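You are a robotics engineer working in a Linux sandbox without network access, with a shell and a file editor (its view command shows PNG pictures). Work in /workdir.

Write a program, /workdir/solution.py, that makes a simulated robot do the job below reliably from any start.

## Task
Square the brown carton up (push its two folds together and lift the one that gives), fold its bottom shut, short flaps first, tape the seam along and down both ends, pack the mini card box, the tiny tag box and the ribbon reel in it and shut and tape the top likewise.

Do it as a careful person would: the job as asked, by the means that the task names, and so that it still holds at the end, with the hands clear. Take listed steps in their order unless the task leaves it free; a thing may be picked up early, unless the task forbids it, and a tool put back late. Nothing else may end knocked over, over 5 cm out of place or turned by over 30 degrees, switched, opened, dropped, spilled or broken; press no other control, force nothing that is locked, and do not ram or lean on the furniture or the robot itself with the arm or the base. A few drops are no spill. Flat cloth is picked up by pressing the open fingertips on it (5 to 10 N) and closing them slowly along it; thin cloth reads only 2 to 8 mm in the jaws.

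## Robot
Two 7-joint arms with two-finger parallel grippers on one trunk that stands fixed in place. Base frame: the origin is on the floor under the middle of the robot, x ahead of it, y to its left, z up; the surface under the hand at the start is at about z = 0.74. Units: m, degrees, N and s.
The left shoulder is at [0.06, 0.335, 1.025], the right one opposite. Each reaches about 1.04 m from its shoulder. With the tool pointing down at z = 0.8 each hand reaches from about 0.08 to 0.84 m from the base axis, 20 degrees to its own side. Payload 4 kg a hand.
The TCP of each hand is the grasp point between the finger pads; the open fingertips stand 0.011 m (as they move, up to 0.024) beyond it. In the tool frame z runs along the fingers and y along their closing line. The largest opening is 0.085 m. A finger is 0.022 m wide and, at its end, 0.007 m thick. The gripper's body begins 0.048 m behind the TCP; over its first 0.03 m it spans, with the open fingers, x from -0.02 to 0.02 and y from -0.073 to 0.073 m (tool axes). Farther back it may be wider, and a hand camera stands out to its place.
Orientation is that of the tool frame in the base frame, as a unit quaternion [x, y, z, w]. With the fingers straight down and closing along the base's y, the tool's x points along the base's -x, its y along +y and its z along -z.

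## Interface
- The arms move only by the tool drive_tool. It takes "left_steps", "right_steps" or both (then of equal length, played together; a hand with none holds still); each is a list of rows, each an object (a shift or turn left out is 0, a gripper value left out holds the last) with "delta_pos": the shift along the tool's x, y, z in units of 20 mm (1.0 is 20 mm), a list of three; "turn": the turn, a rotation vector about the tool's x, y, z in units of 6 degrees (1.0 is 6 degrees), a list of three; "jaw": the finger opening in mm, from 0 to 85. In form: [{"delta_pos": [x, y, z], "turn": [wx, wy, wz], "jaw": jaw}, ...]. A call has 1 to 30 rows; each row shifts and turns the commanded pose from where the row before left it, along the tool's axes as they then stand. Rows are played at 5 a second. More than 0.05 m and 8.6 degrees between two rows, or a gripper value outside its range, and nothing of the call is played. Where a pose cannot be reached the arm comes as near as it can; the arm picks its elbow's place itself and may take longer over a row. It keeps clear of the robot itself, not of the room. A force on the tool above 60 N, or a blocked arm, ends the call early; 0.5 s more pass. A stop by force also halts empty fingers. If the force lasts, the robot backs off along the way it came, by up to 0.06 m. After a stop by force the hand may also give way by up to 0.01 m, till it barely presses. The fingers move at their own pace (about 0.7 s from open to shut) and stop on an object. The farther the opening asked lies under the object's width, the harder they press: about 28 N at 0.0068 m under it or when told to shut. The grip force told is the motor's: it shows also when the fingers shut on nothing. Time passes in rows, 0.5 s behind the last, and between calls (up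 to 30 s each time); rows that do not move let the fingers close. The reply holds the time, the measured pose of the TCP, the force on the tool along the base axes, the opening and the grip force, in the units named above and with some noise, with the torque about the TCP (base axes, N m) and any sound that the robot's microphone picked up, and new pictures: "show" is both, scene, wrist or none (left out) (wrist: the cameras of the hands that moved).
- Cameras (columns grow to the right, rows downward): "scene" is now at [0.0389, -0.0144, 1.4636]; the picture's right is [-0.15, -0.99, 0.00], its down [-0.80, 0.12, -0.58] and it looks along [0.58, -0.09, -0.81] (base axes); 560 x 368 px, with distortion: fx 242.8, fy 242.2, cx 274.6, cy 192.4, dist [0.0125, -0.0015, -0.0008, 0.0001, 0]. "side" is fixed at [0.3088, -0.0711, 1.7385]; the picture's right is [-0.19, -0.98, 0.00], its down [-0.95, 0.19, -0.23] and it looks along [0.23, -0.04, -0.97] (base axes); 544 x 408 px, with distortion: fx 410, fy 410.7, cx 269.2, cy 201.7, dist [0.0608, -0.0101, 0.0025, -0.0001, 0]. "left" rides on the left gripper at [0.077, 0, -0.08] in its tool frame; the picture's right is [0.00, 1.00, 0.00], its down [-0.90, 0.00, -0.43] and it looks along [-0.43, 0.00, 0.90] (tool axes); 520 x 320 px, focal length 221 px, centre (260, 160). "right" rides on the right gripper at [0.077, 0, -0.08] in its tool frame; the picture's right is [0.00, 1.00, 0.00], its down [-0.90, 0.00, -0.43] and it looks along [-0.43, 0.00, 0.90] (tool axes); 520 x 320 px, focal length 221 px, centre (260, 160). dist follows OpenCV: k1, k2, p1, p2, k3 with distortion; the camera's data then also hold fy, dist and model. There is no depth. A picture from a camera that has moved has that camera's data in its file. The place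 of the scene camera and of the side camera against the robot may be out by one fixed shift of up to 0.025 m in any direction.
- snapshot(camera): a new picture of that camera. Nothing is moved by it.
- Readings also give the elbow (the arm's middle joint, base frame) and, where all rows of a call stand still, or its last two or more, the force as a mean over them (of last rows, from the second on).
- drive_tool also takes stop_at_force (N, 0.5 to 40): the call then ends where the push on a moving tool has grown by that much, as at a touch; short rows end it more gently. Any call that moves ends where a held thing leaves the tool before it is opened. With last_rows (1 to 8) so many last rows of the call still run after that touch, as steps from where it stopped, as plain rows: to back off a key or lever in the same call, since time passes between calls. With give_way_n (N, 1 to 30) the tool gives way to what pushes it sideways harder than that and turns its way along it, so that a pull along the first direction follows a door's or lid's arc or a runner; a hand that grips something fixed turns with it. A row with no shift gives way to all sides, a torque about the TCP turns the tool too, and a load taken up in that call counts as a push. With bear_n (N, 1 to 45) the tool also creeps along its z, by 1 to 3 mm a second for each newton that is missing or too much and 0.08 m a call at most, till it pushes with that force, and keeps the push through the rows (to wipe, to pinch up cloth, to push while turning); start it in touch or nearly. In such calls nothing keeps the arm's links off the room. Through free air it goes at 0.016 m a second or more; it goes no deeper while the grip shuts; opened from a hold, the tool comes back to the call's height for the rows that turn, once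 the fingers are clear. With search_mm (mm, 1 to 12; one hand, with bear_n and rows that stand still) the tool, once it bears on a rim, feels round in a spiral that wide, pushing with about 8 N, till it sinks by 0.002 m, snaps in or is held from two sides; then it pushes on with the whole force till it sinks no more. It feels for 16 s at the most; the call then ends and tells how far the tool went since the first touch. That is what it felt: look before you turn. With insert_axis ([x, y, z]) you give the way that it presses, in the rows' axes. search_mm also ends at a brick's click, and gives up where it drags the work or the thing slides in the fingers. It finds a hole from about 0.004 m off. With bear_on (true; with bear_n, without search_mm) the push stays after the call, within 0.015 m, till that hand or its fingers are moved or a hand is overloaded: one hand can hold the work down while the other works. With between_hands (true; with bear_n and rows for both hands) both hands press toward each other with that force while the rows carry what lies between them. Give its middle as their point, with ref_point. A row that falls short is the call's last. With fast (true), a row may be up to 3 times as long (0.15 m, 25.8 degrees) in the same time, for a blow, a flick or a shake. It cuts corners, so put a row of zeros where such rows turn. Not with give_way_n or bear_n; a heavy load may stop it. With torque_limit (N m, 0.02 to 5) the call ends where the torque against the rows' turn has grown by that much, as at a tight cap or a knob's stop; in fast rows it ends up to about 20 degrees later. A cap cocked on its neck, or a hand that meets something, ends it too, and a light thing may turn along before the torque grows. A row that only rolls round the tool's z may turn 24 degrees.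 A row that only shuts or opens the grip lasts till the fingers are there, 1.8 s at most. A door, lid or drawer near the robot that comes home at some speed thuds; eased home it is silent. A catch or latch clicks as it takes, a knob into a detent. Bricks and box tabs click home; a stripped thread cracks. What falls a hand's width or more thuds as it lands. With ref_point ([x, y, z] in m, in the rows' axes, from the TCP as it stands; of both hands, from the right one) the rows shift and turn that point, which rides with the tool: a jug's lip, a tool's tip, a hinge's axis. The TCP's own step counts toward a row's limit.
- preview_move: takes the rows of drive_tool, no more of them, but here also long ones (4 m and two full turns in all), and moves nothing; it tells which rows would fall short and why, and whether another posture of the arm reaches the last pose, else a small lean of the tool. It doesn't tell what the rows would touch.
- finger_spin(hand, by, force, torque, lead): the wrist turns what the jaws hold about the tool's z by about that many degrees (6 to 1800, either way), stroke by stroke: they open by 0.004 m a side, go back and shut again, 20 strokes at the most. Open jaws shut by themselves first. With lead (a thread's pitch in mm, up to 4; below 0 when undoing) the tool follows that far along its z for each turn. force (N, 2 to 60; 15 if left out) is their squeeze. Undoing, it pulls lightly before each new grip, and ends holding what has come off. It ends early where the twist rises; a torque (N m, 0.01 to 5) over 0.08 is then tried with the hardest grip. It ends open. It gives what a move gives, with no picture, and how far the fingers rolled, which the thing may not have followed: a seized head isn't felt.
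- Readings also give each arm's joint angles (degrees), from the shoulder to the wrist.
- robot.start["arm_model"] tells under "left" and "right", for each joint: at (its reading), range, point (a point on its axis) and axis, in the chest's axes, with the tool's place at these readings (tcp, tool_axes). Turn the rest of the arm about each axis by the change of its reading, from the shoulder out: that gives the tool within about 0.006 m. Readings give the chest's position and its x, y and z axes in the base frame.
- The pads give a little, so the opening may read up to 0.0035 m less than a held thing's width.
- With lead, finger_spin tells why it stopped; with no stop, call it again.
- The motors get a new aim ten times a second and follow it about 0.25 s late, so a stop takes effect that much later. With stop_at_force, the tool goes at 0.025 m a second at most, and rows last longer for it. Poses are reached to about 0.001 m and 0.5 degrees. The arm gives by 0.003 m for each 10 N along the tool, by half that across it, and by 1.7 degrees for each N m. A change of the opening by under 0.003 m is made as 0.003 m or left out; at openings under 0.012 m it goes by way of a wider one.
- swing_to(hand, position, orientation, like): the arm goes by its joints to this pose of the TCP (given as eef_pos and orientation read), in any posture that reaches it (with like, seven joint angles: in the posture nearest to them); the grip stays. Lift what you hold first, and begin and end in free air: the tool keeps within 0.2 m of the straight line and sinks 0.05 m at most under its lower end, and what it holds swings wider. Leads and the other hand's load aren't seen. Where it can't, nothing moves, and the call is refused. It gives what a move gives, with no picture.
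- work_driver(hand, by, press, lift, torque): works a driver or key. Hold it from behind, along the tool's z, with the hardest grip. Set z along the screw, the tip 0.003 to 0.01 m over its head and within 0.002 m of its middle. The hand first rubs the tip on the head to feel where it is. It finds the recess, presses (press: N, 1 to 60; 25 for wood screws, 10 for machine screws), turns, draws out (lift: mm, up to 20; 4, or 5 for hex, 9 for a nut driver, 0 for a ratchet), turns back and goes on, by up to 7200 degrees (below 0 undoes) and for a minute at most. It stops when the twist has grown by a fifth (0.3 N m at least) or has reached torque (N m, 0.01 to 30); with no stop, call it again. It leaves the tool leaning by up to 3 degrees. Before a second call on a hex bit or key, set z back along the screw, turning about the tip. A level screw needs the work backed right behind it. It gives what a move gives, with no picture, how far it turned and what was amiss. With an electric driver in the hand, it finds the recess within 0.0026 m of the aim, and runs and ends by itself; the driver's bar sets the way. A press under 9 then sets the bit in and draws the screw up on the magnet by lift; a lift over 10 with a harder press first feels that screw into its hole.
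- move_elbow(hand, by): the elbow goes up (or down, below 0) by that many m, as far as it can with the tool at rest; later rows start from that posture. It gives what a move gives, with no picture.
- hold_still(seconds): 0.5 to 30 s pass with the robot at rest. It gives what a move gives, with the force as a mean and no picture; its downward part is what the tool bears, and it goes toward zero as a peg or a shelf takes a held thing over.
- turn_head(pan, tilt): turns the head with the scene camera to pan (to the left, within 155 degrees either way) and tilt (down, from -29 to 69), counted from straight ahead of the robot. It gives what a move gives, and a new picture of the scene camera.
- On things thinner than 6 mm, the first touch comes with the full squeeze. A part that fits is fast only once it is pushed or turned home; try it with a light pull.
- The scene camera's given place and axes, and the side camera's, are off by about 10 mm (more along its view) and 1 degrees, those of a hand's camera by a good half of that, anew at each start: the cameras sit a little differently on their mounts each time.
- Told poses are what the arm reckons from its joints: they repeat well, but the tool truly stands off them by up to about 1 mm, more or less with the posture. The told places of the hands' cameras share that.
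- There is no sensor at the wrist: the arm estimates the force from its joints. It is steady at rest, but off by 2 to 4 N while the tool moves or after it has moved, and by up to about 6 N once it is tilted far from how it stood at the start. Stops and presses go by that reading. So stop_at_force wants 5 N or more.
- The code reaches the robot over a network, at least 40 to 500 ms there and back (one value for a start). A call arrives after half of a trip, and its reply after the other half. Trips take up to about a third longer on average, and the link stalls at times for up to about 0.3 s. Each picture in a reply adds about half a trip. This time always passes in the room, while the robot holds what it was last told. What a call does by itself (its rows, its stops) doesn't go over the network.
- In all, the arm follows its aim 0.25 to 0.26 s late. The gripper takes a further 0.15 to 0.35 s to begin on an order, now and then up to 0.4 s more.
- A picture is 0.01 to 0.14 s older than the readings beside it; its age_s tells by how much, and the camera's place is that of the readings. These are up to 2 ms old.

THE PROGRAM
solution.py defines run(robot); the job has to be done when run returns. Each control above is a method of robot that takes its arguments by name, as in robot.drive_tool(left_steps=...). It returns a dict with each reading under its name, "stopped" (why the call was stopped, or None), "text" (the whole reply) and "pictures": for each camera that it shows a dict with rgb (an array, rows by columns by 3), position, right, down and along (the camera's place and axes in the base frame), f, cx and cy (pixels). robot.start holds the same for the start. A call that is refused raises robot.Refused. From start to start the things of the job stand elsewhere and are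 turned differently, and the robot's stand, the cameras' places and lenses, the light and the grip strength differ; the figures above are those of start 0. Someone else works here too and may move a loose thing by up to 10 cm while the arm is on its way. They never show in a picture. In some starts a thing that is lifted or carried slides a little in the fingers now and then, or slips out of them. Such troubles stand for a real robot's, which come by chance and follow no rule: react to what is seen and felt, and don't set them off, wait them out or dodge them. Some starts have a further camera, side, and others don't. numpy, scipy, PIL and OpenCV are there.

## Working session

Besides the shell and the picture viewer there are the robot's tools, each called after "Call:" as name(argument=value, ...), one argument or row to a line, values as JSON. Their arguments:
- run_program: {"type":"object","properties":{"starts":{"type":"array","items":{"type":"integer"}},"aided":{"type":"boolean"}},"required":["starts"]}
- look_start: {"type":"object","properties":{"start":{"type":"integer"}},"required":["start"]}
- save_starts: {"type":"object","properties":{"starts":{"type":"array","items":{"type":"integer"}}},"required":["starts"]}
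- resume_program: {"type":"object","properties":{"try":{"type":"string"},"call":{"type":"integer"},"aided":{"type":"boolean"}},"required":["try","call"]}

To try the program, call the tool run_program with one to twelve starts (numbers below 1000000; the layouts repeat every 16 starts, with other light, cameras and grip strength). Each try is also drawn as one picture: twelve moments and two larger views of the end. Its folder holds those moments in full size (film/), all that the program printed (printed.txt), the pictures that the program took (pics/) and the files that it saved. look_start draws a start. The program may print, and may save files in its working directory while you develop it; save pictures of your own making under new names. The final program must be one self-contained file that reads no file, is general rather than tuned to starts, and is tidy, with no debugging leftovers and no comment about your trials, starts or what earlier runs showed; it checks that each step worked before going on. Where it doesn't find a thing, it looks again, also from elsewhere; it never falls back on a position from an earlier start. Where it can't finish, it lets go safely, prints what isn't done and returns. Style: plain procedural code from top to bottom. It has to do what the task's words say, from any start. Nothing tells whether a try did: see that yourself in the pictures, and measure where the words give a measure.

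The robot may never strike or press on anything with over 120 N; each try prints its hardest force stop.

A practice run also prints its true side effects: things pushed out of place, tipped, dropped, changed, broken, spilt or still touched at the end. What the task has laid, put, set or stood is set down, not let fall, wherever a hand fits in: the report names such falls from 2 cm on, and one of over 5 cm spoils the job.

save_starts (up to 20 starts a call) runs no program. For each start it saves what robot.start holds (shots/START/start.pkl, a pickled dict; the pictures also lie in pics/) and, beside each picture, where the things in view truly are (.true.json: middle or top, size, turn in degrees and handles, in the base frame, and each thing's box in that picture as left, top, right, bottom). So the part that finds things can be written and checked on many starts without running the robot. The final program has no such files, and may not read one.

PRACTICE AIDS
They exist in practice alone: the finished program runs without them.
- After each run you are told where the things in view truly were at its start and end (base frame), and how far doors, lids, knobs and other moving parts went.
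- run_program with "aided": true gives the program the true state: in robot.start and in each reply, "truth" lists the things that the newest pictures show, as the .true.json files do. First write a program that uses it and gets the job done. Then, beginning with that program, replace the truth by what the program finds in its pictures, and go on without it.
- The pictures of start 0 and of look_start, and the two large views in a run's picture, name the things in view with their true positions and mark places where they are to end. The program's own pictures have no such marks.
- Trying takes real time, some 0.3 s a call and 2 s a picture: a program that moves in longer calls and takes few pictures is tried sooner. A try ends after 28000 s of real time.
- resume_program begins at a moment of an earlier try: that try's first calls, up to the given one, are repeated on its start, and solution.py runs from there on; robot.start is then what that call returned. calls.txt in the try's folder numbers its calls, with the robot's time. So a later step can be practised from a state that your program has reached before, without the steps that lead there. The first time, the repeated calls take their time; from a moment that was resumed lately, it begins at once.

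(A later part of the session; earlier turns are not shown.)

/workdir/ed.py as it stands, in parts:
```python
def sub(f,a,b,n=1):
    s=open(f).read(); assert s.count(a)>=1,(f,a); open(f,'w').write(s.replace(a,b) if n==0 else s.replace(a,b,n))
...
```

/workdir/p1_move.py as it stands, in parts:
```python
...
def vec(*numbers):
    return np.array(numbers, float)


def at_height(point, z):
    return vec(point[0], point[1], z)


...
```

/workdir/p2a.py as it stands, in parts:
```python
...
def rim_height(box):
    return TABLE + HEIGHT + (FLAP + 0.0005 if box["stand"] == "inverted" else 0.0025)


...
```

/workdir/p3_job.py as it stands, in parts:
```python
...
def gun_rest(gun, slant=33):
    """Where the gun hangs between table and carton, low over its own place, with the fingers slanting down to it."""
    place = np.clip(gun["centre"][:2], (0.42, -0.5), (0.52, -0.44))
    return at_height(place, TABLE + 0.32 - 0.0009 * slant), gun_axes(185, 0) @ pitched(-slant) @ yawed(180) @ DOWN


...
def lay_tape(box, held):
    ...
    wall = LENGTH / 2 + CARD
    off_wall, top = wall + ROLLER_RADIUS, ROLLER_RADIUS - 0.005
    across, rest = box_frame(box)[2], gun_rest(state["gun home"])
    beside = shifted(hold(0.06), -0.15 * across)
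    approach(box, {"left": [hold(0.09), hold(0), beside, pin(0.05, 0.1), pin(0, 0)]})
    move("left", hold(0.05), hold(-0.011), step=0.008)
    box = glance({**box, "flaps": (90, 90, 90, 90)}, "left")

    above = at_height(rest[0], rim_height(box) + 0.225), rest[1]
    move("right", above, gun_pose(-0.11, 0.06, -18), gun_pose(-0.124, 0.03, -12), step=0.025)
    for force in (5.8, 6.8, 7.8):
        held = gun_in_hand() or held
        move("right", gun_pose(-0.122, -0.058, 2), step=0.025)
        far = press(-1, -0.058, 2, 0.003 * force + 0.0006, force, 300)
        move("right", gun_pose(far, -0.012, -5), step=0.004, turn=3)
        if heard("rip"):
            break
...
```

```bash
cd /workdir; cat p2b.py; cat mock.py
```

```text
def patches(name):
    """How a thing looks from above: its height and its patches (colour, weight, outline), later ones over earlier."""
    def oblong(length, width, middle=(0, 0, 0)):
        return block(vec(-length, -width, 0) / 2, vec(length, width, 0) / 2)[0] + middle

    def disc(radius, middle=(0, 0, 0)):
        return drum(middle, radius, 0, 0)[0]

    if name == CARTON:
        length, width = LENGTH + WIDTH, HEIGHT + 2 * FLAP
        return 0.008, [("card", -0.7, oblong(length + 0.05, width + 0.05)), ("card", 1, oblong(length, width))]
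    if name == GUN:
        return 0.044, [("red", 0.35, oblong(0.128, 0.02, (-0.088, -0.017, 0))), ("orange", 0.3, disc(0.054, GUN_ROLL)),
                       ("red", 0.35, disc(0.037, GUN_ROLL))]
    length, width, height = ITEMS[name]
    if name == REEL:
        return height, [("yellow", -2, disc(0.06)), ("white", 0.3, disc(0.027)), ("yellow", 0.8, disc(0.017))]
    colour = "teal" if name == "mini card box" else "crimson"
    return height, [(colour, -0.7, oblong(length + 0.03, width + 0.03)), (colour, 1, oblong(length, width))]


def spot(name, views, cells):
    """On which of some cells a thing's colours are matched best, and how well (up to 1)."""
    height, parts = patches(name)
    maps = {colour: np.float32(coloured(views, colour, GRID + height * UP, 0.15)) for colour, _, _ in parts}
    half = int(max(np.linalg.norm(outline, axis=1).max() for _, _, outline in parts) / CELL) + 1
    found = []
    for yaw in range(0, {GUN: 360, REEL: 1}.get(name, 180), 6):
        stencil = np.zeros((2 * half + 1,) * 2, np.uint8)
        for index, (_, _, outline) in enumerate(parts, 1):
            cv2.fillConvexPoly(stencil, np.int32(((outline @ yawed(yaw).T)[:, 1::-1] / CELL + half) * 16), index, shift=4)
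        match = cells * sum(weight * cv2.filter2D(maps[colour], -1, (stencil == index) / (stencil == index).sum(),
                                                  borderType=cv2.BORDER_CONSTANT)
                            for index, (colour, weight, _) in enumerate(parts, 1))
        found.append({"name": name, "centre": at_height(GRID.reshape(-1, 3)[match.argmax()], 0), "yaw": yaw,
                      "rest": (0, 0), "match": match.max()})
    return max(found, key=lambda thing: thing["match"])


def spot_fallen_gun(views, cells):
    """For each rest of a fallen gun: where its handle and its roll meet their colours best, and how well (up to 1)."""
    marks = {"red": np.linspace((-0.147, -0.017, 0), (-0.045, -0.017, 0), 7),
             "orange": GUN_ROLL + 0.047 * np.array([heading(angle) for angle in range(15, 180, 30)])}
    layers = {colour: np.float32([coloured(views, colour, GRID + z * UP, 0.15) for z in np.arange(15) * 4 * CELL])
              for colour in marks}

    def best_place(rest, yaw):
        gun = {"name": GUN, "centre": np.zeros(3), "yaw": yaw, "rest": rest}
        (position, axes), match = thing_pose(gun), 0
        for colour, points in marks.items():
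            for x, y, z in np.round((points @ axes.T + position - TABLE * UP) / CELL).astype(int):
                match = match + np.roll(layers[colour][(z + 2) // 4], (-x, -y), (0, 1))
        match = cv2.GaussianBlur(match, (0, 0), 1) * cells / 13
        return {**gun, "centre": at_height(GRID.reshape(-1, 3)[match.argmax()], 0), "match": match.max()}

    return [max((best_place(rest, yaw) for yaw in range(0, 360, 5)), key=lambda gun: gun["match"]) for rest in RESTS[GUN]]


def shows_tape(box, view):
    """Whether a band that is redder than the card beside it runs along the seam and down the near end."""
    rim, along, across = box_frame(box)
    seam = rim + CARD * UP + np.outer(np.linspace(-0.08, 0.08, 9), along)
    end = rim + (LENGTH / 2 + CARD) * along - np.outer((0.01, 0.017, 0.024), UP)
    for stations in (seam, end):
        redness = tints_at(view, stations[:, None] + np.outer((-0.048, 0.048, -0.007, 0.007), across))[..., 1:].sum(axis=2)
        if (redness[:, 2:].min(axis=1) - np.fmin(*redness[:, :2].T) > 0.13).sum() < len(stations) - 1:
            return False
    return True


# ---------------------------------------------------------------- finding the things

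def under(box):
    """The cells on which the standing carton stands."""
    return (np.abs((GRID - box["centre"]) @ yawed(box["yaw"]))[..., :2] < (LENGTH / 2, WIDTH / 2)).all(axis=2)


def free_cells(name):
    """Where on the table to look for a thing: not in the carton, and the things to pack lie apart from the gun."""
    cells = (state["room"] > -0.01) & ~under(state["box"])
    if name != GUN and GUN in state["things"]:
        cells &= np.linalg.norm((GRID - state["things"][GUN]["centre"])[..., :2], axis=2) > 0.15
    return cells


def sharpened(rough, views, turn):
    """A thing fitted to the lines near a rough guess, whose yaw may be out by some turn."""
    leeway = {"centre": (0.005, 0.005, 0), "yaw": 4, "rest": 0 if lies_flat(rough) else 3}
    starts = search(thing_shape, rough, views, 0.024, rough["yaw"] + np.arange(-turn, turn + 1, 3), 2)
    return best_of(thing_shape, [fit(thing_shape, start, leeway, views) for start in [rough] + starts], views)


def locate_thing(name, views):
    """The gun or one of the things to pack as the views show it on the table, or None."""
    rough = spot(name, views, free_cells(name))
    thing = sharpened(rough, views, 15 * (name != REEL))
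    if name in state["lifted"] and support(thing_shape(thing), views) < 0.27:
        fallen = ([sharpened(guess, views, 15) for guess in spot_fallen_gun(views, free_cells(name))] if name == GUN
                  else [sharpened({**rough, "rest": rest}, views, 90) for rest in RESTS[name]])
        thing = best_of(thing_shape, [thing] + fallen, views)
    if thing["match"] < 0.45 or support(thing_shape(thing), views) < (0.2 if name == GUN else 0.14):
        return None
    state["things"][name] = thing
    return thing


def look_at(place, hand, distance):
    """The hand camera's view of a place on the table, if the arm gets there."""
    pose = viewpoint(hand, at_height(place, TABLE + 0.03), distance)
    if best_posture(hand, [pose])[0] < 0:
        return []
    reach(hand, [pose])
    return look(hand)


def find_thing(name):
    """Looks for a thing where it was last seen, then where the scene camera shows it, then all over the table."""
    hand, distance, sides = ("right", 0.29, (-0.55, -0.3, -0.05)) if name == GUN else ("left", 0.22, (0.1, -0.1, -0.3))
    if name in state["things"]:
        place = state["things"][name]["centre"]
        views = look_at(place, hand, distance)
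        thing = views and locate_thing(name, views)
        if thing and lies_flat(thing) and np.linalg.norm(thing["centre"] - place) < 0.06:
            return thing
    for either in HANDS:
        park(either)
    scenes = look("scene")
    guesses = [spot(name, scenes, free_cells(name))] + (spot_fallen_gun(scenes, free_cells(name)) if name == GUN else [])
    likeliest = max(guesses, key=lambda guess: guess["match"])["centre"]
    for place in (likeliest, *itertools.product((0.42, 0.62), sides)):
        thing = locate_thing(name, scenes + look_at(place, hand, distance))
        if thing:
            return thing
    raise Trouble(f"the {name} is nowhere to be seen")


def look_again(thing, hand):
    """A last look from just above a thing; raises Trouble if it no longer lies as it did."""
    views = look(hand)
    seen = fit(thing_shape, thing, {"centre": (0.004, 0.004, 0), "yaw": 3 * (thing["name"] != REEL)}, views, (6, 4, 3, 2))
    if support(thing_shape(seen), views) < 0.16 or not same_place(seen, thing, 0.005, 5):
        raise Trouble(f"the {thing['name']} has been moved")


def contents(box, views):
    """The things that any of the views shows in the open carton."""
    return [name for name in ITEMS if any(spot(name, [view], under(box))["match"] > 0.35 for view in views)]


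def gun_in_hand():
    """How the gun sits in the right hand (the TCP and the tool's axes, in the gun's axes), or None."""
    tcp, tool = measured("right")
    views = [prepared("right", snapshot("right"), masked=False)]

    def gun_to_tool(hold):
        return Rotation.from_rotvec(hold["turn"], degrees=True).as_matrix().T @ yawed(180) @ DOWN

    def shape_of(hold):
        axes = tool @ gun_to_tool(hold).T
        return placed(own_shape(GUN), tcp - axes @ hold["grip"], axes)

    starts = [{"grip": GUN_GRIP + (slid, 0, -0.003), "turn": vec(0, GUN_SLANT + sunk, 0)}
              for slid in (-0.024, -0.016, -0.008, 0, 0.008) for sunk in (-12, 0, 12)]
    leeway = {"grip": (0.006, 0.0007, 0.004), "turn": (1, 6, 1.5)}
    hold = best_of(shape_of, [fit(shape_of, start, leeway, views, (14, 10, 7, 5, 3)) for start in starts], views)
    hold = fit(shape_of, hold, leeway, views, (3, 2, 2))
    if support(shape_of(hold), views) > 0.25:
        return {"grip": hold["grip"], "tool": gun_to_tool(hold), "slant": hold["turn"][1]}


# ---------------------------------------------------------------- finding the carton

def locate_box(guess, views):
    """The carton as the views show it within a hand's length of a guess; flaps that are taken to be shut stay so."""
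    leeway = {"centre": (0.005, 0.005, 0), "yaw": 3, "angle": 0.1 if guess["angle"] < 8 else 2}
    if guess["stand"] != "lying" and min(guess["flaps"]) < 90:
        leeway["flaps"] = 3
    starts = [guess] + search(carton_shape, guess, views, 0.112, guess["yaw"] + np.arange(-36, 37, 4))
    box = best_of(carton_shape, [fit(carton_shape, start, leeway, views, (4, 3, 2)) for start in starts], views)
    for flap in (2, 3, 0, 1) if "flaps" in leeway else ():
        if flap >= 2 or max(box["flaps"][2:]) < 25:
            others = [{**box, "flaps": np.where(np.arange(4) == flap, angle, box["flaps"])} for angle in range(-45, 106, 5)]
            box = best_of(carton_shape, [box] + others, views)
    return fit(carton_shape, box, leeway, views, (3, 2, 1.5, 1.5))


def other_states(box):
    """How else the carton may stand after a step that was meant to leave it like this."""
    if box["stand"] == "lying":
        tube = {**box, "stand": "inverted", "angle": 87, "flaps": (0, 0, 0, 0)}
        return [{**box, "angle": angle} for angle in (2, 25, 45, 65, 87)] + [tube]
    shut = [{**box, "flaps": (90, 90, angle, angle)} for angle in (52, 90)]
    if box["stand"] == "inverted":
        return shut + [{**box, "stand": stand, "flaps": (0, 0, 0, 0)} for stand in ("lying", "upright")]
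    return shut + [{**box, "stand": "inverted", "flaps": (90, 90, 90, 90)}]


def box_viewpoint(hand, box):
    height = {"lying": 0.07 * sin(box["angle"]), "inverted": 0.125, "upright": 0.08}[box["stand"]]
    target = at_height(box["centre"], TABLE + height)
    if hand == "right":
        return viewpoint(hand, target, 0.24)
    axes = hand_axes(heading(-75), heading(105), 36)
    return target + axes @ (0.03, 0, -0.27), axes, 85


def other_places(box):
    """Where else the carton may stand after a step that was broken off."""
    centres = [box["centre"]] + ([state["place"][0]] if "place" in state else [])
    return [{**guess, "centre": centre, "yaw": guess["yaw"] + turn}
            for guess in [box] + other_states(box) for centre in centres for turn in (-50, 50)]


def find_box(expected):
    """Looks where the carton is and how it stands: with the scene camera and the left one, then with the right one."""
    for hand, other in (HANDS, HANDS[::-1]):
        if hand in state["loads"]:
            break
        if other not in state["loads"]:
            park(other)
        reach(hand, [box_viewpoint(hand, expected)])
        views = look("scene", hand)
        box = locate_box(expected, views)
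        for guesses, enough in ((other_states, 0.23), (other_places, 0.18)):
            if support(carton_shape(box), views) < enough:
                box = best_of(carton_shape, [box] + [locate_box(guess, views) for guess in guesses(expected)], views)
        if support(carton_shape(box), views) > 0.18:
            box["taped"] = box["stand"] != "lying" and min(box["flaps"][2:]) > 45 and shows_tape(box, views[0])
            if box["taped"]:
                box["flaps"] = (90, 90, 90, 90)
            box["contents"] = contents(box, views) if box["stand"] == "upright" else []
            state["box"] = box
            return box
    raise Trouble("the carton can't be made out")


def glance(box, *hands):
    """The carton as the cameras show it from where they are; raises Trouble if it has clearly been moved."""
    views, leeway = look("scene", *hands), {"centre": (0.002, 0.002, 0), "yaw": 1}
    starts = [box] + search(carton_shape, box, views, 0.112, box["yaw"] + np.arange(-36, 37, 6), 1)
    here, there = (fit(carton_shape, start, leeway, views) for start in starts)
    moved = evidence(carton_shape(there), views)[0] > 1.4 * evidence(carton_shape(here), views)[0] + 15
    if moved and not same_place(there, box, 0.012, 6):
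        raise Trouble("the carton has been moved")
    return there if moved else here


# ---------------------------------------------------------------- the first look

def pads_shape(_):
    """The pads of the open fingers, in the tool's axes."""
    outline = np.array([(-0.011, 0, -0.0264), (0.011, 0, -0.0264), (0.011, 0, 0.0063), (0.007, 0, 0.011),
                        (-0.007, 0, 0.011), (-0.011, 0, 0.0063)])
    return [prism(outline + (0, side * 0.0426, 0), vec(0, side * 0.0056, 0)) for side in (-1, 1)]


def views_round(centre):
    """Three views of a place by each hand's camera, and the same views of its own fingers, in the tool's axes."""
    views, of_fingers = [], {hand: [] for hand in HANDS}
    for hand in HANDS:
        for turn in (-120, 0, 120):
            reach(hand, [viewpoint(hand, at_height(centre, TABLE), 0.29, turn)])
            picture, (tcp, tool) = snapshot(hand), measured(hand)
            views.append(prepared(hand, picture))
            view = prepared(hand, picture, masked=False)
            of_fingers[hand].append({**view, "position": (view["position"] - tcp) @ tool, "axes": tool.T @ view["axes"]})
        park(hand)
    return views, of_fingers


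def fit_pads(hand, views):
    """Shifts a hand camera's mount till the pads stand where it shows them."""
    starts = [{hand: state["mounts"][hand] + (x, 0, z, 0, 0, 0)}
              for x, z in ((0, 0), (-0.002, -0.004), (-0.002, 0.004), (0.002, -0.004), (0.002, 0.004))]
    fits = [fit(pads_shape, start, {hand: (0.002, 0.002, 0.002, 0, 0, 0.002)}, views, (5, 4, 3, 2, 1.5)) for start in starts]
    state["mounts"].update(max(fits, key=lambda mounts: evidence(pads_shape(mounts), views, mounts)[0]))


def calibrate(rough, scenes, views, of_fingers):
    """Fits the flat carton and the errors of the cameras' mounts to the views, and returns the carton."""
    def fit_all(flat, hand_leeway, spreads):
        leeway = {"centre": (0.02, 0.02, 0), "yaw": 5, "left": hand_leeway, "right": hand_leeway,
                  "scene": (0.015, 0.015, 0.02, 0.02, 0.02, 0.02)}
        flat = fit(carton_shape, {**flat, **state["mounts"]}, leeway, scenes + views, spreads)
        state["mounts"] = {camera: flat.pop(camera) for camera in state["mounts"]}
        return flat

    guess = {"stand": "lying", "centre": rough["centre"], "angle": 2}
    yaws = wrapped(rough["yaw"] + np.r_[-9:10:3, 171:190:3])
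    starts = search(carton_shape, guess, views, 0.072, yaws, 4)
    flat = best_of(carton_shape, [fit(carton_shape, start, {"centre": (0.005, 0.005, 0), "yaw": 3}, views) for start in starts], views)
    seen, = search(carton_shape, {**flat, "centre": rough["centre"]}, scenes, 0.02, [flat["yaw"]], 1)
    state["mounts"]["scene"][:3] = (flat["centre"] - seen["centre"]) @ scenes[0]["axes"]
    flat = fit_all(flat, (0.002, 0.002, 0.003, 0.002, 0.002, 0), (6, 5, 4, 3, 2, 1.5))
    for _ in range(2):
        for hand in HANDS:
            fit_pads(hand, of_fingers[hand])
        flat = fit_all(flat, (0, 0, 0, 0.005, 0.005, 0), (2, 1.5, 1.5))
    return flat


def survey():
    """Maps the table and finds the flat carton, whose edges also tell how the cameras truly sit, and the other things."""
    for pan, tilt in ((-12, 54), (-12, 54), (-22, 58), (-4, 50)):
        state["mounts"] = {camera: np.zeros(6) for camera in ("scene", *HANDS)}
        for hand in HANDS:
            park(hand)
        scenes = [prepared("scene", note(state["robot"].turn_head(pan=pan, tilt=tilt))["pictures"]["scene"])]
        state["wood"] = {"scene": wood_tint(scenes)}
        map_table(scenes[0])
        rough = spot(CARTON, scenes, (state["room"] > 0.06) & (GRID[..., 0] < 0.75))
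        views, of_fingers = views_round(rough["centre"])
        scenes += look("scene")
        flat = state["box"] = calibrate(rough, scenes, views, of_fingers)
        if min(support(carton_shape(flat), [view]) for view in scenes + views) > 0.12:
            break
    else:
        raise Trouble("the flat carton can't be made out")
    state["wood"].update({hand: wood_tint([view for view in views if view["camera"] == hand]) for hand in HANDS})
    map_table(scenes[-1])
    for name in (GUN, *ITEMS):
        locate_thing(name, scenes[-1:] + views[1::3]) or find_thing(name)
import sys, pickle, json, numpy as np
from multiprocessing import Pool
exec(open('vdev.py').read()); cv2.setNumThreads(1); exec(open('clr.py').read())
def layout(s):
    th={}
    for c in ['scene','side','left','right']:
        try: j=json.load(open(f'shots/{s}/pics/000_{c}.true.json'))
        except Exception as e: continue
        for t in j['things']: th[t['name']]=t
    return th
def where():
    f=sys._getframe(); names=[]
    while f:
        if f.f_code.co_filename[:1]=='p' and f.f_code.co_name not in('go','move','move_both','swing','run','persist','approach','square_carton','pack_things','fold_flaps','tape_seam','square'): names.append(f.f_code.co_name)
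        f=f.f_back
    return '.'.join(n for n in names[::-1] if n!='shut_and_tape')
class Robot:
    class Refused(Exception): pass
    def __init__(s,start):
        s.start=start; s.q={h:vec(*start[h+'_joint angles']) for h in HANDS}; s.gap={h:85 for h in HANDS}; s.t=0; s.low={}; s.near={}; s.swings=[]
        s.p={h:(vec(*start[h+'_eef_pos']),Rotation.from_quat(start[h+'_orientation']).as_matrix()) for h in HANDS}
    def reply(s):
        r={'stopped':None,'text':'','time':s.t}
        for h in HANDS: r.update({h+'_eef_pos':s.p[h][0],h+'_orientation':Rotation.from_matrix(s.p[h][1]).as_quat(),h+'_joint angles':s.q[h],h+'_finger_gap':s.gap[h]/1000,h+'_force':[0,0,0],h+'_ft_torque':[0,0,0]})
        return r
    def drive_tool(s,**kw):
        for i in range(30):
          for h in HANDS:
            for r in kw.get(h+'_steps',[])[i:i+1]:
                p,R=s.p[h]; s.p[h]=(p+R@vec(*r['delta_pos'])*.02,R@Rotation.from_rotvec(np.radians(vec(*r['turn'])*6)).as_matrix())
                if 'jaw' in r: s.gap[h]=22 if (r['jaw'] in(0,19) and 'take_gun' in where()) else r['jaw']+2.5 if 'relay_gun.grip' in where() else r['jaw']+4.5 if 'grip' in where() else r['jaw']
                q=inverse(h,s.p[h],s.q[h]); a=state['arms'][h]; k=where()+':'+h[0]
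                if q is None:
                    s.low[k]=(-1,0); len(sys.argv)>1 and INFO.append("\n"+str((k,round(s.t),s.p[h][0].round(2),s.p[h][1][:,2].round(2),s.q[h].round()))); f=postures(h,s.p[h]); q=f[0] if f else s.q[h]
                else:
                    m=np.minimum(q-a['low'],a['high']-q); s.low[k]=min(s.low.get(k,(99,0)),(int(m.min()),int(m.argmin())+1))
                if np.abs(q-s.q[h]).max()>20 and 'reach' not in k: s.low[k+'~']=min(s.low.get(k+'~',(0,0)),(-int(np.abs(q-s.q[h]).max()),int(np.abs(q-s.q[h]).argmax())+1))
                s.q[h]=q
                if i%3==0 and (h=='right' or 'right_steps' not in kw): s.near[k[:-2]]=min(s.near.get(k[:-2],(9,)),arm_gap(s.q['left'],s.q['right']))
        s.t+=.2*max(len(kw.get(h+'_steps',[])) for h in HANDS)+.8
        return s.reply()
    def swing_to(s,hand,position,orientation,like):
        for f in (.2,.4,.6,.8,1):
            q=dict(s.q); q[hand]=q[hand]+(vec(*like)-q[hand])*f; k=where()+'.swing'; s.near[k]=min(s.near.get(k,(9,)),arm_gap(q['left'],q['right']))
        s.t+=np.abs(vec(*like)-s.q[hand]).max()/50; s.ns=getattr(s,'ns',0)+1
        s.q[hand]=vec(*like); s.p[hand]=(vec(*position),Rotation.from_quat(orientation).as_matrix()); s.t+=1; k=where().replace('.reach','')+':'+hand[0]; s.swings+=[k]*(s.swings[-1:]!=[k]); return s.reply()
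    def hold_still(s,seconds): s.t+=seconds; return s.reply()
def thing(n): t=T['red tape gun' if n==GUN else n]; return {'name':n,'centre':at_height(t['centre'],0),'yaw':t['yaw'],'rest':(0,0),**OVER.get(n,{})}
OVER={}
def survey():
    keep=state['readings']; reset(); v=views_of(shot(S),('scene',)); state['readings']=keep
    c=thing('brown carton'); flat={'stand':'lying','centre':c['centre']+.0675*heading(c['yaw']),'yaw':c['yaw'],'angle':2}
    g=search(carton_shape,flat,v,.06,[flat['yaw']],1)[0]; state['mounts']['scene'][:3]=(flat['centre']-g['centre'])@v[0]['axes']
    state['wood']={'scene':wood_tint(v)}; map_table(v[0])
    for h in HANDS: park(h)
    state['things']={n:thing(n) for n in (*ITEMS,GUN)}; state['box']=flat; sq=squaring_place(flat); B=working_place()
    INFO.append('sq %s->%s'%(np.r_[flat['centre'][:2],flat['yaw']].round(2),np.r_[sq[0][:2],sq[1]].round(2))); INFO.append('B %s %s room %.3f items %.3f'%(B[0][:2].round(2),B[1],table_room(B[0]),clearance(B[0],B[1],.1,.1,loose_things(GUN))))
    for h in HANDS:
        for a in (-120,0,120): reach(h,[viewpoint(h,at_height(flat['centre'],TABLE),.29,a)])
        park(h)
def find_box(box):
    if 'right' not in state['loads']: park('right')
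    reach('left',[box_viewpoint('left',box)])
    state['box']={'taped':False,'contents':[],**box}; return state['box']
def glance(box,*h): return {**box,'taped':box.get('flaps',(0,))[0]==90}
_pack=pack
def pack(box,name,end): return {**_pack(box,name,end),'contents':[name]}
def locate_thing(n,v): return state['things'][n]
def look(*c): return [0]
def look_again(*a): pass
def heard(s): return s=='rip'
import os; TAU=float(os.environ.get('TAU',34))
def gun_in_hand(): return {'slant':TAU,'grip':vec(-.061,-.017,-.005),'tool':pitched(-TAU)@yawed(180)@DOWN}
def push_at(*a): return 6
_print=print
def print(*a,**k):
    if k.get('flush'): _print(*a,**k)
    else: INFO.append('!! '+str(a[0]))
def one(s):
    global T,INFO,S; S=s; T=layout(s); INFO=[]; state.clear()
    r=Robot(pickle.load(open(f'shots/{s}/start.pkl','rb')))
    try: run(r)
    except Trouble as e:
        import traceback; INFO.append('TROUBLE %s in %s'%(e,[f.name for f in traceback.extract_tb(e.__traceback__)][2:]))
    return '%d t=%.0f %s\n     low: %s%s'%(s,r.t,' '.join(INFO),' '.join('%s=%d(q%d)'%(k,*v) for k,v in r.low.items() if v[0]<8)+'\n     near: '+' '.join('%s=%d(%s/%s)'%(k,v[0]*1000,*v[1:]) for k,v in r.near.items() if v[0]<.05),'\n     swings: '+' '.join(r.swings) if len(sys.argv)>1 else ' | %d swings'%r.ns)
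if __name__=='__main__':
    for l in Pool(2).imap(one,[int(a) for a in sys.argv[1:]] or range(16)): print(l,flush=True)
```

```bash
cd /workdir; export OMP_NUM_THREADS=1 OPENBLAS_NUM_THREADS=1; time python3 mock.py 0 5 2>&1 | cut -c1-600; cat vdev.py; cat devlog.py; cat rs.py; cat ed.py
```

```text
0 t=1007 sq [  0.49  -0.14 -83.  ]->[  0.49  -0.14 -83.  ] B [ 0.49 -0.21] 204 room 0.148 items 0.139 
('lay_tape:r', 448, array([ 0.52, -0.5 ,  1.1 ]), array([-0.07,  0.84, -0.54]), array([-55.,  58., -45.,  43., -15., 115., -71.])) 
('lay_tape:r', 448, array([ 0.52, -0.5 ,  1.12]), array([-0.07,  0.84, -0.54]), array([-57.,  62., -66.,  39.,  -2., 116., -81.]))
     low: reach:l=1(q5) take_gun:r=7(q6) lay_tape:r=-1(q0) lay_tape:r~=-20(q3) put_gun_back:r=7(q6) turn_over.carry:l=6(q5) turn_over.carry:l~=-23(q7)
     near: park.reach=43(cam/knuck) fold_short_flaps.reach=28(cam/upper) fold_short_flaps=25(cam/hand) lay_tape=43(cam/tip) spread_long_flaps=13(knuck/cam)
     swings: park:r park:l reach:r park:r reach:l park:r reach:l fold_long_flap:r park:r fold_long_flap:r park:r lay_tape:l park:r reach:l park:r reach:l spread_long_flaps:l spread_long_flaps:r park:r reach:l pack:l reach:l pack.pick_up:l pack:l fold_long_flap:r park:r fold_long_flap:r park:r lay_tape:l reach:l
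5 t=1033 sq [  0.55  -0.27 -96.  ]->[  0.51  -0.22 -92.  ] B [ 0.49 -0.21] 204 room 0.196 items 0.067 
('lay_tape:r', 480, array([ 0.52, -0.5 ,  1.1 ]), array([-0.07,  0.84, -0.54]), array([-55.,  58., -46.,  43., -14., 114., -71.])) 
('lay_tape:r', 480, array([ 0.52, -0.5 ,  1.12]), array([-0.07,  0.84, -0.54]), array([-57.,  62., -66.,  40.,  -2., 116., -81.]))
     low: reach:l=1(q5) lay_tape:r=-1(q0) put_gun_back:r=7(q6) turn_over.carry:l=6(q5) turn_over.carry:l~=-23(q7)
     near: park.reach=43(cam/knuck) fold_short_flaps.reach=28(cam/upper) fold_short_flaps=25(cam/hand) lay_tape=43(cam/tip) spread_long_flaps=13(knuck/cam)
     swings: park:r reach:l reach:r park:r reach:l square_up:l reach:l park:r reach:l fold_long_flap:r park:r fold_long_flap:r park:r lay_tape:l park:r reach:l park:r reach:l spread_long_flaps:l spread_long_flaps:r park:r reach:l pack:l reach:l pack:l fold_long_flap:r park:r fold_long_flap:r park:r lay_tape:l reach:l
# offline harness for the vision code
import sys, pickle, json, time
import numpy as np
np.set_printoptions(precision=4, suppress=True, linewidth=200)
from dd import load, RUNS, mont
for f in ('p1_move.py','p2a.py','p2b.py','p3_job.py','devarm.py'): exec(compile(open(f).read(),f,'exec'))
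state.update(things={},loads={},box={'centre':vec(0,0,0),'yaw':0})
load_arms(ARM0)
def reset(): state['mounts']={c:np.zeros(6) for c in ('left','right','scene','side')}
reset()
_post={}
def views_of(d, cams=None, **kw):
    r={}
    for h,(p,R,g) in d['hands'].items():
        q=d.get('joints',{}).get(h)
        if q is None:
            k=(h,tuple(p.round(2)),tuple(R.round(1).ravel()))
            if k not in _post:
                f=postures(h,(p,R)); _post[k]=max(f,key=lambda q:q[5]>0) if f else vec(*ARM0['arm_model'][h]['at'])
            q=_post[k]
        r.update({h+'_eef_pos':p,h+'_orientation':Rotation.from_matrix(R).as_quat(),h+'_finger_gap':g/1000,h+'_joint angles':q})
    state['readings']=r
    return [prepared(c,p,**kw) for c,p in d['pics'].items() if cams is None or c in cams]
def overlay(view, shapes, scale=2, crop=None, mask=True, mounts=None):
    im=view['rgb'].copy()
    if mask: im[~view['open']]=(im[~view['open']]*.6+(0,0,90)).astype(np.uint8)
    im=cv2.resize(im,None,fx=scale,fy=scale,interpolation=cv2.INTER_CUBIC); allp=[]
    for shape,col in zip(shapes,((0,255,0),(255,0,255),(0,255,255))):
        p=edge_pixels(view,corners_of(shape),*visible_edges(shape,view,4),mounts)[0]; allp.append(p)
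        for x,y in (p+.5)*scale-.5:
            if abs(x)<5e3 and abs(y)<5e3: cv2.circle(im,(int(x*4),int(y*4)),3,col,-1,cv2.LINE_AA,2)
    if crop=='auto':
        p=np.vstack(allp); lo=(p.min(0)-12).clip(0); hi=p.max(0)+12; crop=(*lo,*hi)
    if crop is not None: l,t,r,b=[int(c*scale) for c in crop]; im=im[t:b,l:r]
    return im
def tthing(d,n): t=d['truth'][n]; return {'centre':at_height(t['centre'],0),'yaw':t['yaw']}
def tflat(d):
    c=tthing(d,'brown carton'); return {'stand':'lying','centre':c['centre']+.0675*heading(c['yaw']),'yaw':c['yaw'],'angle':2.0}
def tflaps(d,b):
    key='bottom flap' if b['stand']=='inverted' else 'top flap'; F=[t for n,t in d['truth'].items() if key in n]
    out=[]
    for a,r in((0,.095),(180,.095),(-90,.0675),(90,.0675)):
        p=b['centre']+r*heading(b['yaw']+a); t=min(F,key=lambda t:np.linalg.norm((t['pivot']-p)[:2]))
        out.append(t['now'])
    return np.array(out)
def start_of(r): return r[4:]
MOUNTS=pickle.load(open('tmp/mounts.pkl','rb'))
def use(r): state['mounts']={**state['mounts'],**MOUNTS[r[4:]]}
def clean(b): return {k:b[k] for k in('stand','centre','yaw','angle','flaps') if k in b}
def shot(s):
    st=pickle.load(open(f'shots/{s}/start.pkl','rb')); T={}
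    for c in ('left','right','side','scene'):
        try: T.update({t['name']:t for t in json.load(open(f'shots/{s}/pics/000_{c}.true.json'))['things']})
        except FileNotFoundError: pass
    return {'tag':'start','pics':st['pictures'],'truth':T,'joints':{h:vec(*st[h+'_joint angles']) for h in HANDS},
      'hands':{h:(vec(*st[h+'_eef_pos']),Rotation.from_quat(st[h+'_orientation']).as_matrix(),85.3) for h in HANDS}}
SHOTS=list(range(16))+list(range(200,220))
SURVEYS=['030_start0','030_start10','030_start12']+['038_start%d'%s for s in(101,102,103,104,105,110,115)]+['043_start106']
def survey_dump(s): return shot(s) if isinstance(s,int) else [d for d in load(s) if d['tag']=='survey'][0]
try: SV=pickle.load(open('tmp/surveys.pkl','rb'))
except FileNotFoundError: SV={}
def use(r):
    s=SV[r[4:]]; state.update(mounts=dict(s['mounts']),wood=s['wood'],room=s['room'],things=dict(s['things']))


# ================= dev: logging
import sys, pickle, time, traceback
np.set_printoptions(precision=4, suppress=True, linewidth=200)
_log = open('log.txt', 'w'); TRUTH = {}; DUMP = []
_print = print
def print(*a):
    if not str(a[0]).startswith(('>>', ' #')): _print(*a); a = ('>> !!! #%d' % state.get('calls', 0), *a)
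    _log.write(' '.join(str(x) for x in a) + '\n'); _log.flush()
def _where():
    f = sys._getframe(2); names = []
    while f:
        if f.f_code.co_name in globals() and f.f_code.co_name not in ('go', 'move', 'move_both', 'run', '_run', 'shut_and_tape', 'note', 'persist', 'approach', 'square_carton', 'pack_things', 'fold_flaps', 'tape_seam', 'square'): names.append('%s:%d' % (f.f_code.co_name, f.f_lineno))
        f = f.f_back
    return '.'.join(n.split(':')[0] for n in names[:0:-1]) + '.' + (names[0] if names else '')
_note = note
def note(reply):
    for t in reply.get('truth') or []: TRUTH[t['name']] = t
    state['calls'] = state.get('calls', 0) + 1
    return _note(reply)
_go = go
def go(ways, **kw):
    try: return _go(ways, **kw)
    finally:
        r = state['readings']
        for h, w in ways.items():
            p, R = measured(h)
            print(' #%d t%.0f' % (state['calls'], r['time']), _where(), h[0], p.round(3), 'e', ((p - w[-1][0]) * 1000).round().astype(int), '%.1f' % angle_between(R, w[-1][1]), 'F', reading(h, 'force').round().astype(int), 'T', reading(h, 'ft_torque').round(1), 'g%.1f' % gap(h), 'q', reading(h, 'joint angles').round().astype(int))
        if r['stopped']: print('>> STOPPED', r['stopped'])
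        for l in r['text'].split('\n'):
            if 'short' in l or 'sound' in l or 'heard' in l: print(' # TEXT', l[:300])
_swing = swing
def swing(hand, pose, posture):
    _swing(hand, pose, posture); print(' #%d swing' % state['calls'], _where(), hand, posture.round(), reading(hand, 'joint angles').round())
def dump(tag, pics, **extra):
    with open('dump.pkl', 'ab') as f:
        pickle.dump({'tag': tag, 'call': state['calls'], 'pics': {c: {**{k: v for k, v in p.items() if k != 'rgb'}, 'png': cv2.imencode('.png', np.asarray(p['rgb']))[1].tobytes()} for c, p in pics.items()},
        'truth': dict(TRUTH), 'hands': {h: (*measured(h), gap(h)) for h in HANDS}, 'joints': {h: reading(h, 'joint angles') for h in HANDS}, 'where': _where(), **extra}, f)
PICS = {}
def snapshot(camera):
    r = state['robot'].snapshot(camera=camera); state['calls'] += 1
    for t in r.get('truth') or []: TRUTH[t['name']] = t; SEEN.append(t)
    PICS[camera] = r['pictures'][camera]; return PICS[camera]
SEEN = []
def flush(tag, **extra):
    dump(tag, dict(PICS), **extra); PICS.clear()
def save_state(): pickle.dump({k: v for k, v in state.items() if k not in ('robot', 'readings')}, open('state_%d.pkl' % state['calls'], 'wb'))
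def true_box(box):
    c = dict(TRUTH['brown carton']); i = TRUTH['brown carton inside']
    if box.get('stand', 'lying') == 'lying' and abs(i['top'][2] - .811) < .002:
        c.update(yaw=i['yaw'], centre=vec(*i['top']) + .04 * heading(i['yaw'] + 90) - .069 * UP)
    X = heading(c['yaw']); Y = np.cross(UP, X)
    d = vec(*TRUTH['brown carton inside']['top']) - c['centre']
    roll = wrapped(np.degrees(np.arctan2(d @ UP, d @ Y) - np.arctan2(0.069, -0.04)))
    for t in SEEN[-60:]:
        if t['name'][13:] in ('left wall', 'right wall'): state['th'] = t['now']
        if t['name'][13:] == 'back wall': state['th'] = 180 - t['now']
    th = state.get('th', 2)
    centre = c['centre'] + yawed(c['yaw']) @ about((1, 0, 0), roll) @ vec(0.0675 * cos(th), 0, 0.00175 + 0.0675 * sin(th))
    stand = 'lying' if abs(roll) < 45 else 'inverted' if -135 < roll < 0 else 'upright' if 0 < roll < 135 else 'back'
    yaw = c['yaw'] if stand == 'lying' else box['yaw'] + wrapped(c['yaw'] - box['yaw'], 180)
    return {**box, 'stand': stand, 'centre': at_height(centre, 0), 'yaw': yaw, 'angle': 180 - th if stand == 'upright' else th, 'z': centre[2], 'roll': roll}
def true_flaps():
    return ' '.join('%s=%.0f' % (''.join(w[0] for w in n.split()[2:4]), t['now']) for n, t in sorted(TRUTH.items()) if 'flap' in n and abs(t['now']) > 1.5)
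def true_thing(n):
    t = TRUTH[n]; return {'centre': at_height(t['centre'], 0), 'yaw': t['yaw']}
def true_held():
    from scipy.optimize import least_squares
    g = TRUTH['red tape gun']; p, R = measured('right')
    c = vec(*g['centre']); hd = vec(*g['handles'][0]); R0 = R @ (yawed(180) @ DOWN).T
    def res(x):
        G = R0 @ Rotation.from_rotvec(x).as_matrix()
        return np.r_[(G @ vec(-0.0928, -0.017, 0) - (hd - c)) / 0.0005, (np.degrees(np.arccos(G[2, 2])) - g['tilt']) / 0.4, x[0] / 0.03, x[2] / 0.03,
            wrapped(np.degrees(np.arctan2(G[1, 0], G[0, 0])) - g['yaw']) / 0.4 * np.hypot(G[0, 0], G[1, 0])]
    s = least_squares(res, np.zeros(3)); G = R0 @ Rotation.from_rotvec(s.x).as_matrix()
    return {'droop': np.degrees(s.x[1]), 'tcp': G.T @ (p - c) - GUN_ROLLER, 'tool': G.T @ R, 'rot': np.degrees(s.x), 'roller': c + G @ GUN_ROLLER}
def things_line():
    return ' | '.join('%s %s y%.0f t%.0f' % (n.split()[1], TRUTH[n]['centre'], TRUTH[n]['yaw'], TRUTH[n].get('tilt', 0)) for n in (*ITEMS, 'red tape gun') if n in TRUTH)
def mm(v): return (np.asarray(v)[:2] * 1000).round().astype(int)
def safe(f):
    try: return f()
    except Exception as e: return '?' if TRUTH else ''
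SUP = []
_support = support
def support(*a): SUP.append(_support(*a)); return SUP[-1]
_views_round = views_round
def views_round(c):
    global snapshot
    real = snapshot
    def shoot(cam): p = real(cam); flush('calib'); return p
    snapshot = shoot
    try: return _views_round(c)
    finally: snapshot = real
_calibrate = calibrate
def calibrate(rough, scenes, views, of):
    flat = _calibrate(rough, scenes, views, of); flush('survey')
    print('>> calib m%.2f' % rough['match'], flat['centre'][:2].round(3), 'y%.1f' % flat['yaw'], 'sup', np.array([_support(carton_shape(flat), [v]) for v in scenes + views]).round(2), 'pads', np.array([_support(pads_shape(0), of[h]) for h in HANDS]).round(2),
          safe(lambda: ('e', mm(flat['centre'] - true_box(flat)['centre']))))
    return flat
_find_box = find_box
def find_box(expected):
    n = len(SUP)
    try: b = _find_box(expected)
    except Trouble: flush('box', expect=expected, stay=False); print('>> box lost', np.round(SUP[n:], 2)); raise
    t = safe(lambda: true_box(b)); flush('box', expect=expected, found=b, true=t, stay=False)
    try: print('>> #%d t%.0f box' % (state['calls'], state['readings']['time']), b['stand'][:3], b['centre'][:2].round(3), 'y%.0f a%.0f' % (b['yaw'], b['angle']), np.round(b.get('flaps', ())).astype(int), 'TAPED' * bool(b['taped']), ''.join(n[0] for n in b['contents']), 's%.2f' % SUP[-1], '(s0 %.2f)' % SUP[n] if SUP[n] < .23 else '',
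          'd', mm(b['centre'] - expected['centre']), '%.0f' % (b['yaw'] - expected['yaw']), safe(lambda: '| e %s %.0f %.0f %s %s' % (mm(b['centre'] - t['centre']), b['yaw'] - t['yaw'], b['angle'] - t['angle'], t['stand'] if t['stand'] != b['stand'] else '', true_flaps())))
    except Exception as e: print('>> logfail', repr(e))
    return b
_glance = glance; _evidence = evidence
def glance(box, *hands):
    global evidence
    E = []
    def evidence(*a): E.append(_evidence(*a)); return E[-1]
    b = None
    try: b = _glance(box, *hands); return b
    finally:
        evidence = _evidence; flush('glance', expect=box, found=b)
        try: print('>> glance', _where().split('.')[0], 'here %.0f/%d there %.0f/%d' % (*E[1], *E[0]), 'MOVED' if b is None else 'd %s %.1f' % (mm(b['centre'] - box['centre']), b['yaw'] - box['yaw']), safe(lambda: 'e %s' % mm(b['centre'] - true_box(b)['centre'])))
        except Exception as e: print('>> logfail', repr(e))
_locate_thing = locate_thing
def locate_thing(name, views):
    t = _locate_thing(name, views); tn = 'red tape gun' if name == GUN else name
    if PICS: flush('gun' if name == GUN else 'item', name=name, found=t)
    try: print('>> #%d' % state['calls'], name, 's%.2f' % SUP[-1], t and 'm%.2f %s y%.0f' % (t['match'], t['centre'][:2].round(3), t['yaw']), safe(lambda: 'e %s %.0f' % (mm(t['centre'] - true_thing(tn)['centre']), wrapped(t['yaw'] - TRUTH[tn]['yaw'], 180) * (name != REEL))))
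    except Exception as e: print('>> logfail', repr(e))
    return t
_look_again = look_again
def look_again(thing, hand):
    try: _look_again(thing, hand)
    finally: flush('again', thing=thing); print('>> again s%.2f' % SUP[-1])
_gun_in_hand = gun_in_hand
def gun_in_hand():
    h = _gun_in_hand(); t = safe(true_held); flush('held', found=h, true=t); p, R = measured('right')
    try: print('>> #%d held s%.2f' % (state['calls'], SUP[-1]), h and '%s %.0f' % ((h['grip'] * 1000).round(), h['slant']), safe(lambda: 'e %s' % (1000 * (p - R @ h['tool'].T @ (h['grip'] - GUN_ROLLER) - t['roller'])).round()))
    except Exception as e: print('>> logfail', repr(e))
    return h
_push_at = push_at
def push_at(*a): f = _push_at(*a); print('>> press %.1f' % f); return f
_persist = persist
def persist(step, done, *details):
    print('>> == #%d t%.0f' % (state['calls'], state['readings']['time']), step.__name__, *details); save_state(); _persist(step, done, *details)
_run = run
def run(robot):
    for t in robot.start.get('truth') or []: TRUTH[t['name']] = t
    t0 = time.time()
    try: _run(robot)
    except Exception: print('ERROR', traceback.format_exc())
    print('>> END real %.0f s' % (time.time() - t0), safe(things_line), safe(true_flaps))
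#!/usr/bin/env python3
"""rs.py RUN STATE_N codefile|code : builds solution.py that goes on from a saved state"""
import sys, os, base64, zlib
run, n, code = sys.argv[1:4]
if os.path.exists(code): code = open(code).read()
blob = base64.b64encode(zlib.compress(open(f'runs/{run}/state_{n}.pkl', 'rb').read())).decode()
src = ''.join(open(f).read() for f in ('p1_move.py', 'p2a.py', 'p2b.py', 'p3_job.py', 'devlog.py'))
src += f'''

import base64, zlib
BLOB = {blob!r}
def peek(tag=''):
    snapshot('scene'); PICS.clear(); t = true_box(state['box'])
    print('>> peek', tag, '#%d' % state['calls'], t['centre'][:2].round(3), 'y%.1f a%.1f z%.3f r%.0f' % (t['yaw'], t['angle'], t['z'], t['roll']), true_flaps(), 'L', reading('left', 'force').round(1), 'R', reading('right', 'force').round(1))
def _run(robot):
    state.clear(); state.update(pickle.loads(zlib.decompress(base64.b64decode(BLOB))))
    state.update(robot=robot, readings=dict(robot.start))
    note(robot.hold_still(seconds=0.5))
    state['aim'] = {{hand: measured(hand) for hand in HANDS}}
    exec({code!r}, globals())
'''
open('solution.py', 'w').write(src)
def sub(f,a,b,n=1):
    s=open(f).read(); assert s.count(a)>=1,(f,a); open(f,'w').write(s.replace(a,b) if n==0 else s.replace(a,b,n))
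def cut(f,start,end,new):
    s=open(f).read(); i=s.index(start); j=s.index(end,i); open(f,'w').write(s[:i]+new+s[j:])
real	0m26.488s
user	0m47.909s
sys	0m0.261s
```

```bash
cd /workdir; export OMP_NUM_THREADS=1 OPENBLAS_NUM_THREADS=1; python3 - <<'E'
from ed import *
sub('p3_job.py','above = at_height(rest[0], rim_height(box) + 0.225), rest[1]','above = vec(0.43, -0.44, rim_height(box) + 0.225), rest[1]')
sub('p3_job.py','(0.42, -0.5), (0.52, -0.44))','(0.42, -0.48), (0.51, -0.44))')
E
time python3 mock.py 2>&1 | grep -v near | cut -c1-330
```

```text
0 t=1004 sq [  0.49  -0.14 -83.  ]->[  0.49  -0.14 -83.  ] B [ 0.49 -0.21] 204 room 0.148 items 0.139
     low: reach:l=1(q5) turn_over.carry:l=6(q5) turn_over.carry:l~=-23(q7)
1 t=1000 sq [  0.58  -0.08 -87.  ]->[  0.58  -0.08 -87.  ] B [ 0.49 -0.21] 204 room 0.196 items 0.095
     low: reach:l=1(q5) turn_over.carry:l=6(q5) turn_over.carry:l~=-23(q7)
2 t=1012 sq [   0.41   -0.13 -102.  ]->[   0.41   -0.13 -102.  ] B [ 0.48 -0.18] 208 room 0.228 items 0.098
     low: 
3 t=1035 sq [   0.51   -0.21 -103.  ]->[  0.49  -0.19 -92.  ] B [ 0.49 -0.21] 204 room 0.204 items 0.071
     low: reach:l=1(q5) turn_over.carry:l=6(q5) turn_over.carry:l~=-23(q7)
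4 t=1042 sq [  0.5   -0.22 -90.  ]->[  0.5  -0.2 -90. ] B [ 0.49 -0.21] 204 room 0.244 items 0.101
     low: reach:l=1(q5) turn_over.carry:l=6(q5) turn_over.carry:l~=-23(q7)
5 t=1031 sq [  0.55  -0.27 -96.  ]->[  0.51  -0.22 -92.  ] B [ 0.49 -0.21] 204 room 0.196 items 0.067
     low: reach:l=1(q5) turn_over.carry:l=6(q5) turn_over.carry:l~=-23(q7)
6 t=1026 sq [   0.5    -0.29 -106.  ]->[  0.46  -0.27 -92.  ] B [ 0.5  -0.21] 204 room 0.212 items 0.055
     low: reach:l=2(q5) lay_tape:r=7(q6) turn_over.carry:l=7(q5) turn_over.carry:l~=-23(q7)
7 t=1015 sq [  0.42  -0.18 -85.  ]->[  0.42  -0.18 -85.  ] B [ 0.45 -0.12] 216 room 0.144 items 0.023
     low: reach:l=4(q5) fold_long_flap:l=7(q4) turn_over.carry.reach:r=3(q6) turn_over.carry:l~=-40(q3)
8 t=1039 sq [  0.42  -0.06 -97.  ]->[  0.42  -0.06 -97.  ] B [ 0.47 -0.14] 214 room 0.224 items 0.138
     low: turn_over.carry:l=4(q4)
9 t=1041 sq [  0.6   -0.18 -74.  ]->[  0.56  -0.17 -82.  ] B [ 0.49 -0.21] 204 room 0.148 items 0.128
     low: reach:l=1(q5) turn_over.carry:l=6(q5) turn_over.carry:l~=-23(q7)
10 t=1028 sq [   0.33   -0.21 -105.  ]->[   0.39   -0.19 -102.  ] B [ 0.44 -0.16] 208 room 0.168 items 0.036
     low: turn_over.carry:l=6(q4)
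11 t=1044 sq [   0.49   -0.23 -100.  ]->[   0.45   -0.25 -100.  ] B [ 0.49 -0.21] 204 room 0.148 items 0.033
     low: reach:l=1(q5) turn_over.carry:l=6(q5) turn_over.carry:l~=-23(q7)
12 t=1040 sq [  0.53  -0.11 -20.  ]->[  0.51  -0.15 -82.  ] B [ 0.49 -0.21] 204 room 0.208 items 0.128
     low: reach:l=1(q5) slide_flat.reach:l=6(q5) turn_over.carry:l=6(q5) turn_over.carry:l~=-23(q7)
13 t=1005 sq [  0.5  -0.2 -98. ]->[  0.5  -0.2 -98. ] B [ 0.49 -0.21] 204 room 0.204 items 0.077
     low: reach:l=1(q5) turn_over.carry:l=6(q5) turn_over.carry:l~=-23(q7)
14 t=1039 sq [  0.49  -0.19 -21.  ]->[  0.49  -0.2  -92.  ] B [ 0.5  -0.21] 204 room 0.200 items 0.114
     low: reach:l=2(q5) slide_flat.reach:l=6(q5) lay_tape:r=7(q6) turn_over.carry:l=7(q5) turn_over.carry:l~=-23(q7)
15 t=1036 sq [   0.48   -0.22 -112.  ]->[   0.46   -0.21 -102.  ] B [ 0.49 -0.21] 204 room 0.203 items 0.125
     low: reach:l=1(q5) turn_over.carry:l=6(q5) turn_over.carry:l~=-23(q7)
real	2m24.897s
user	4m34.939s
sys	0m0.829s
```

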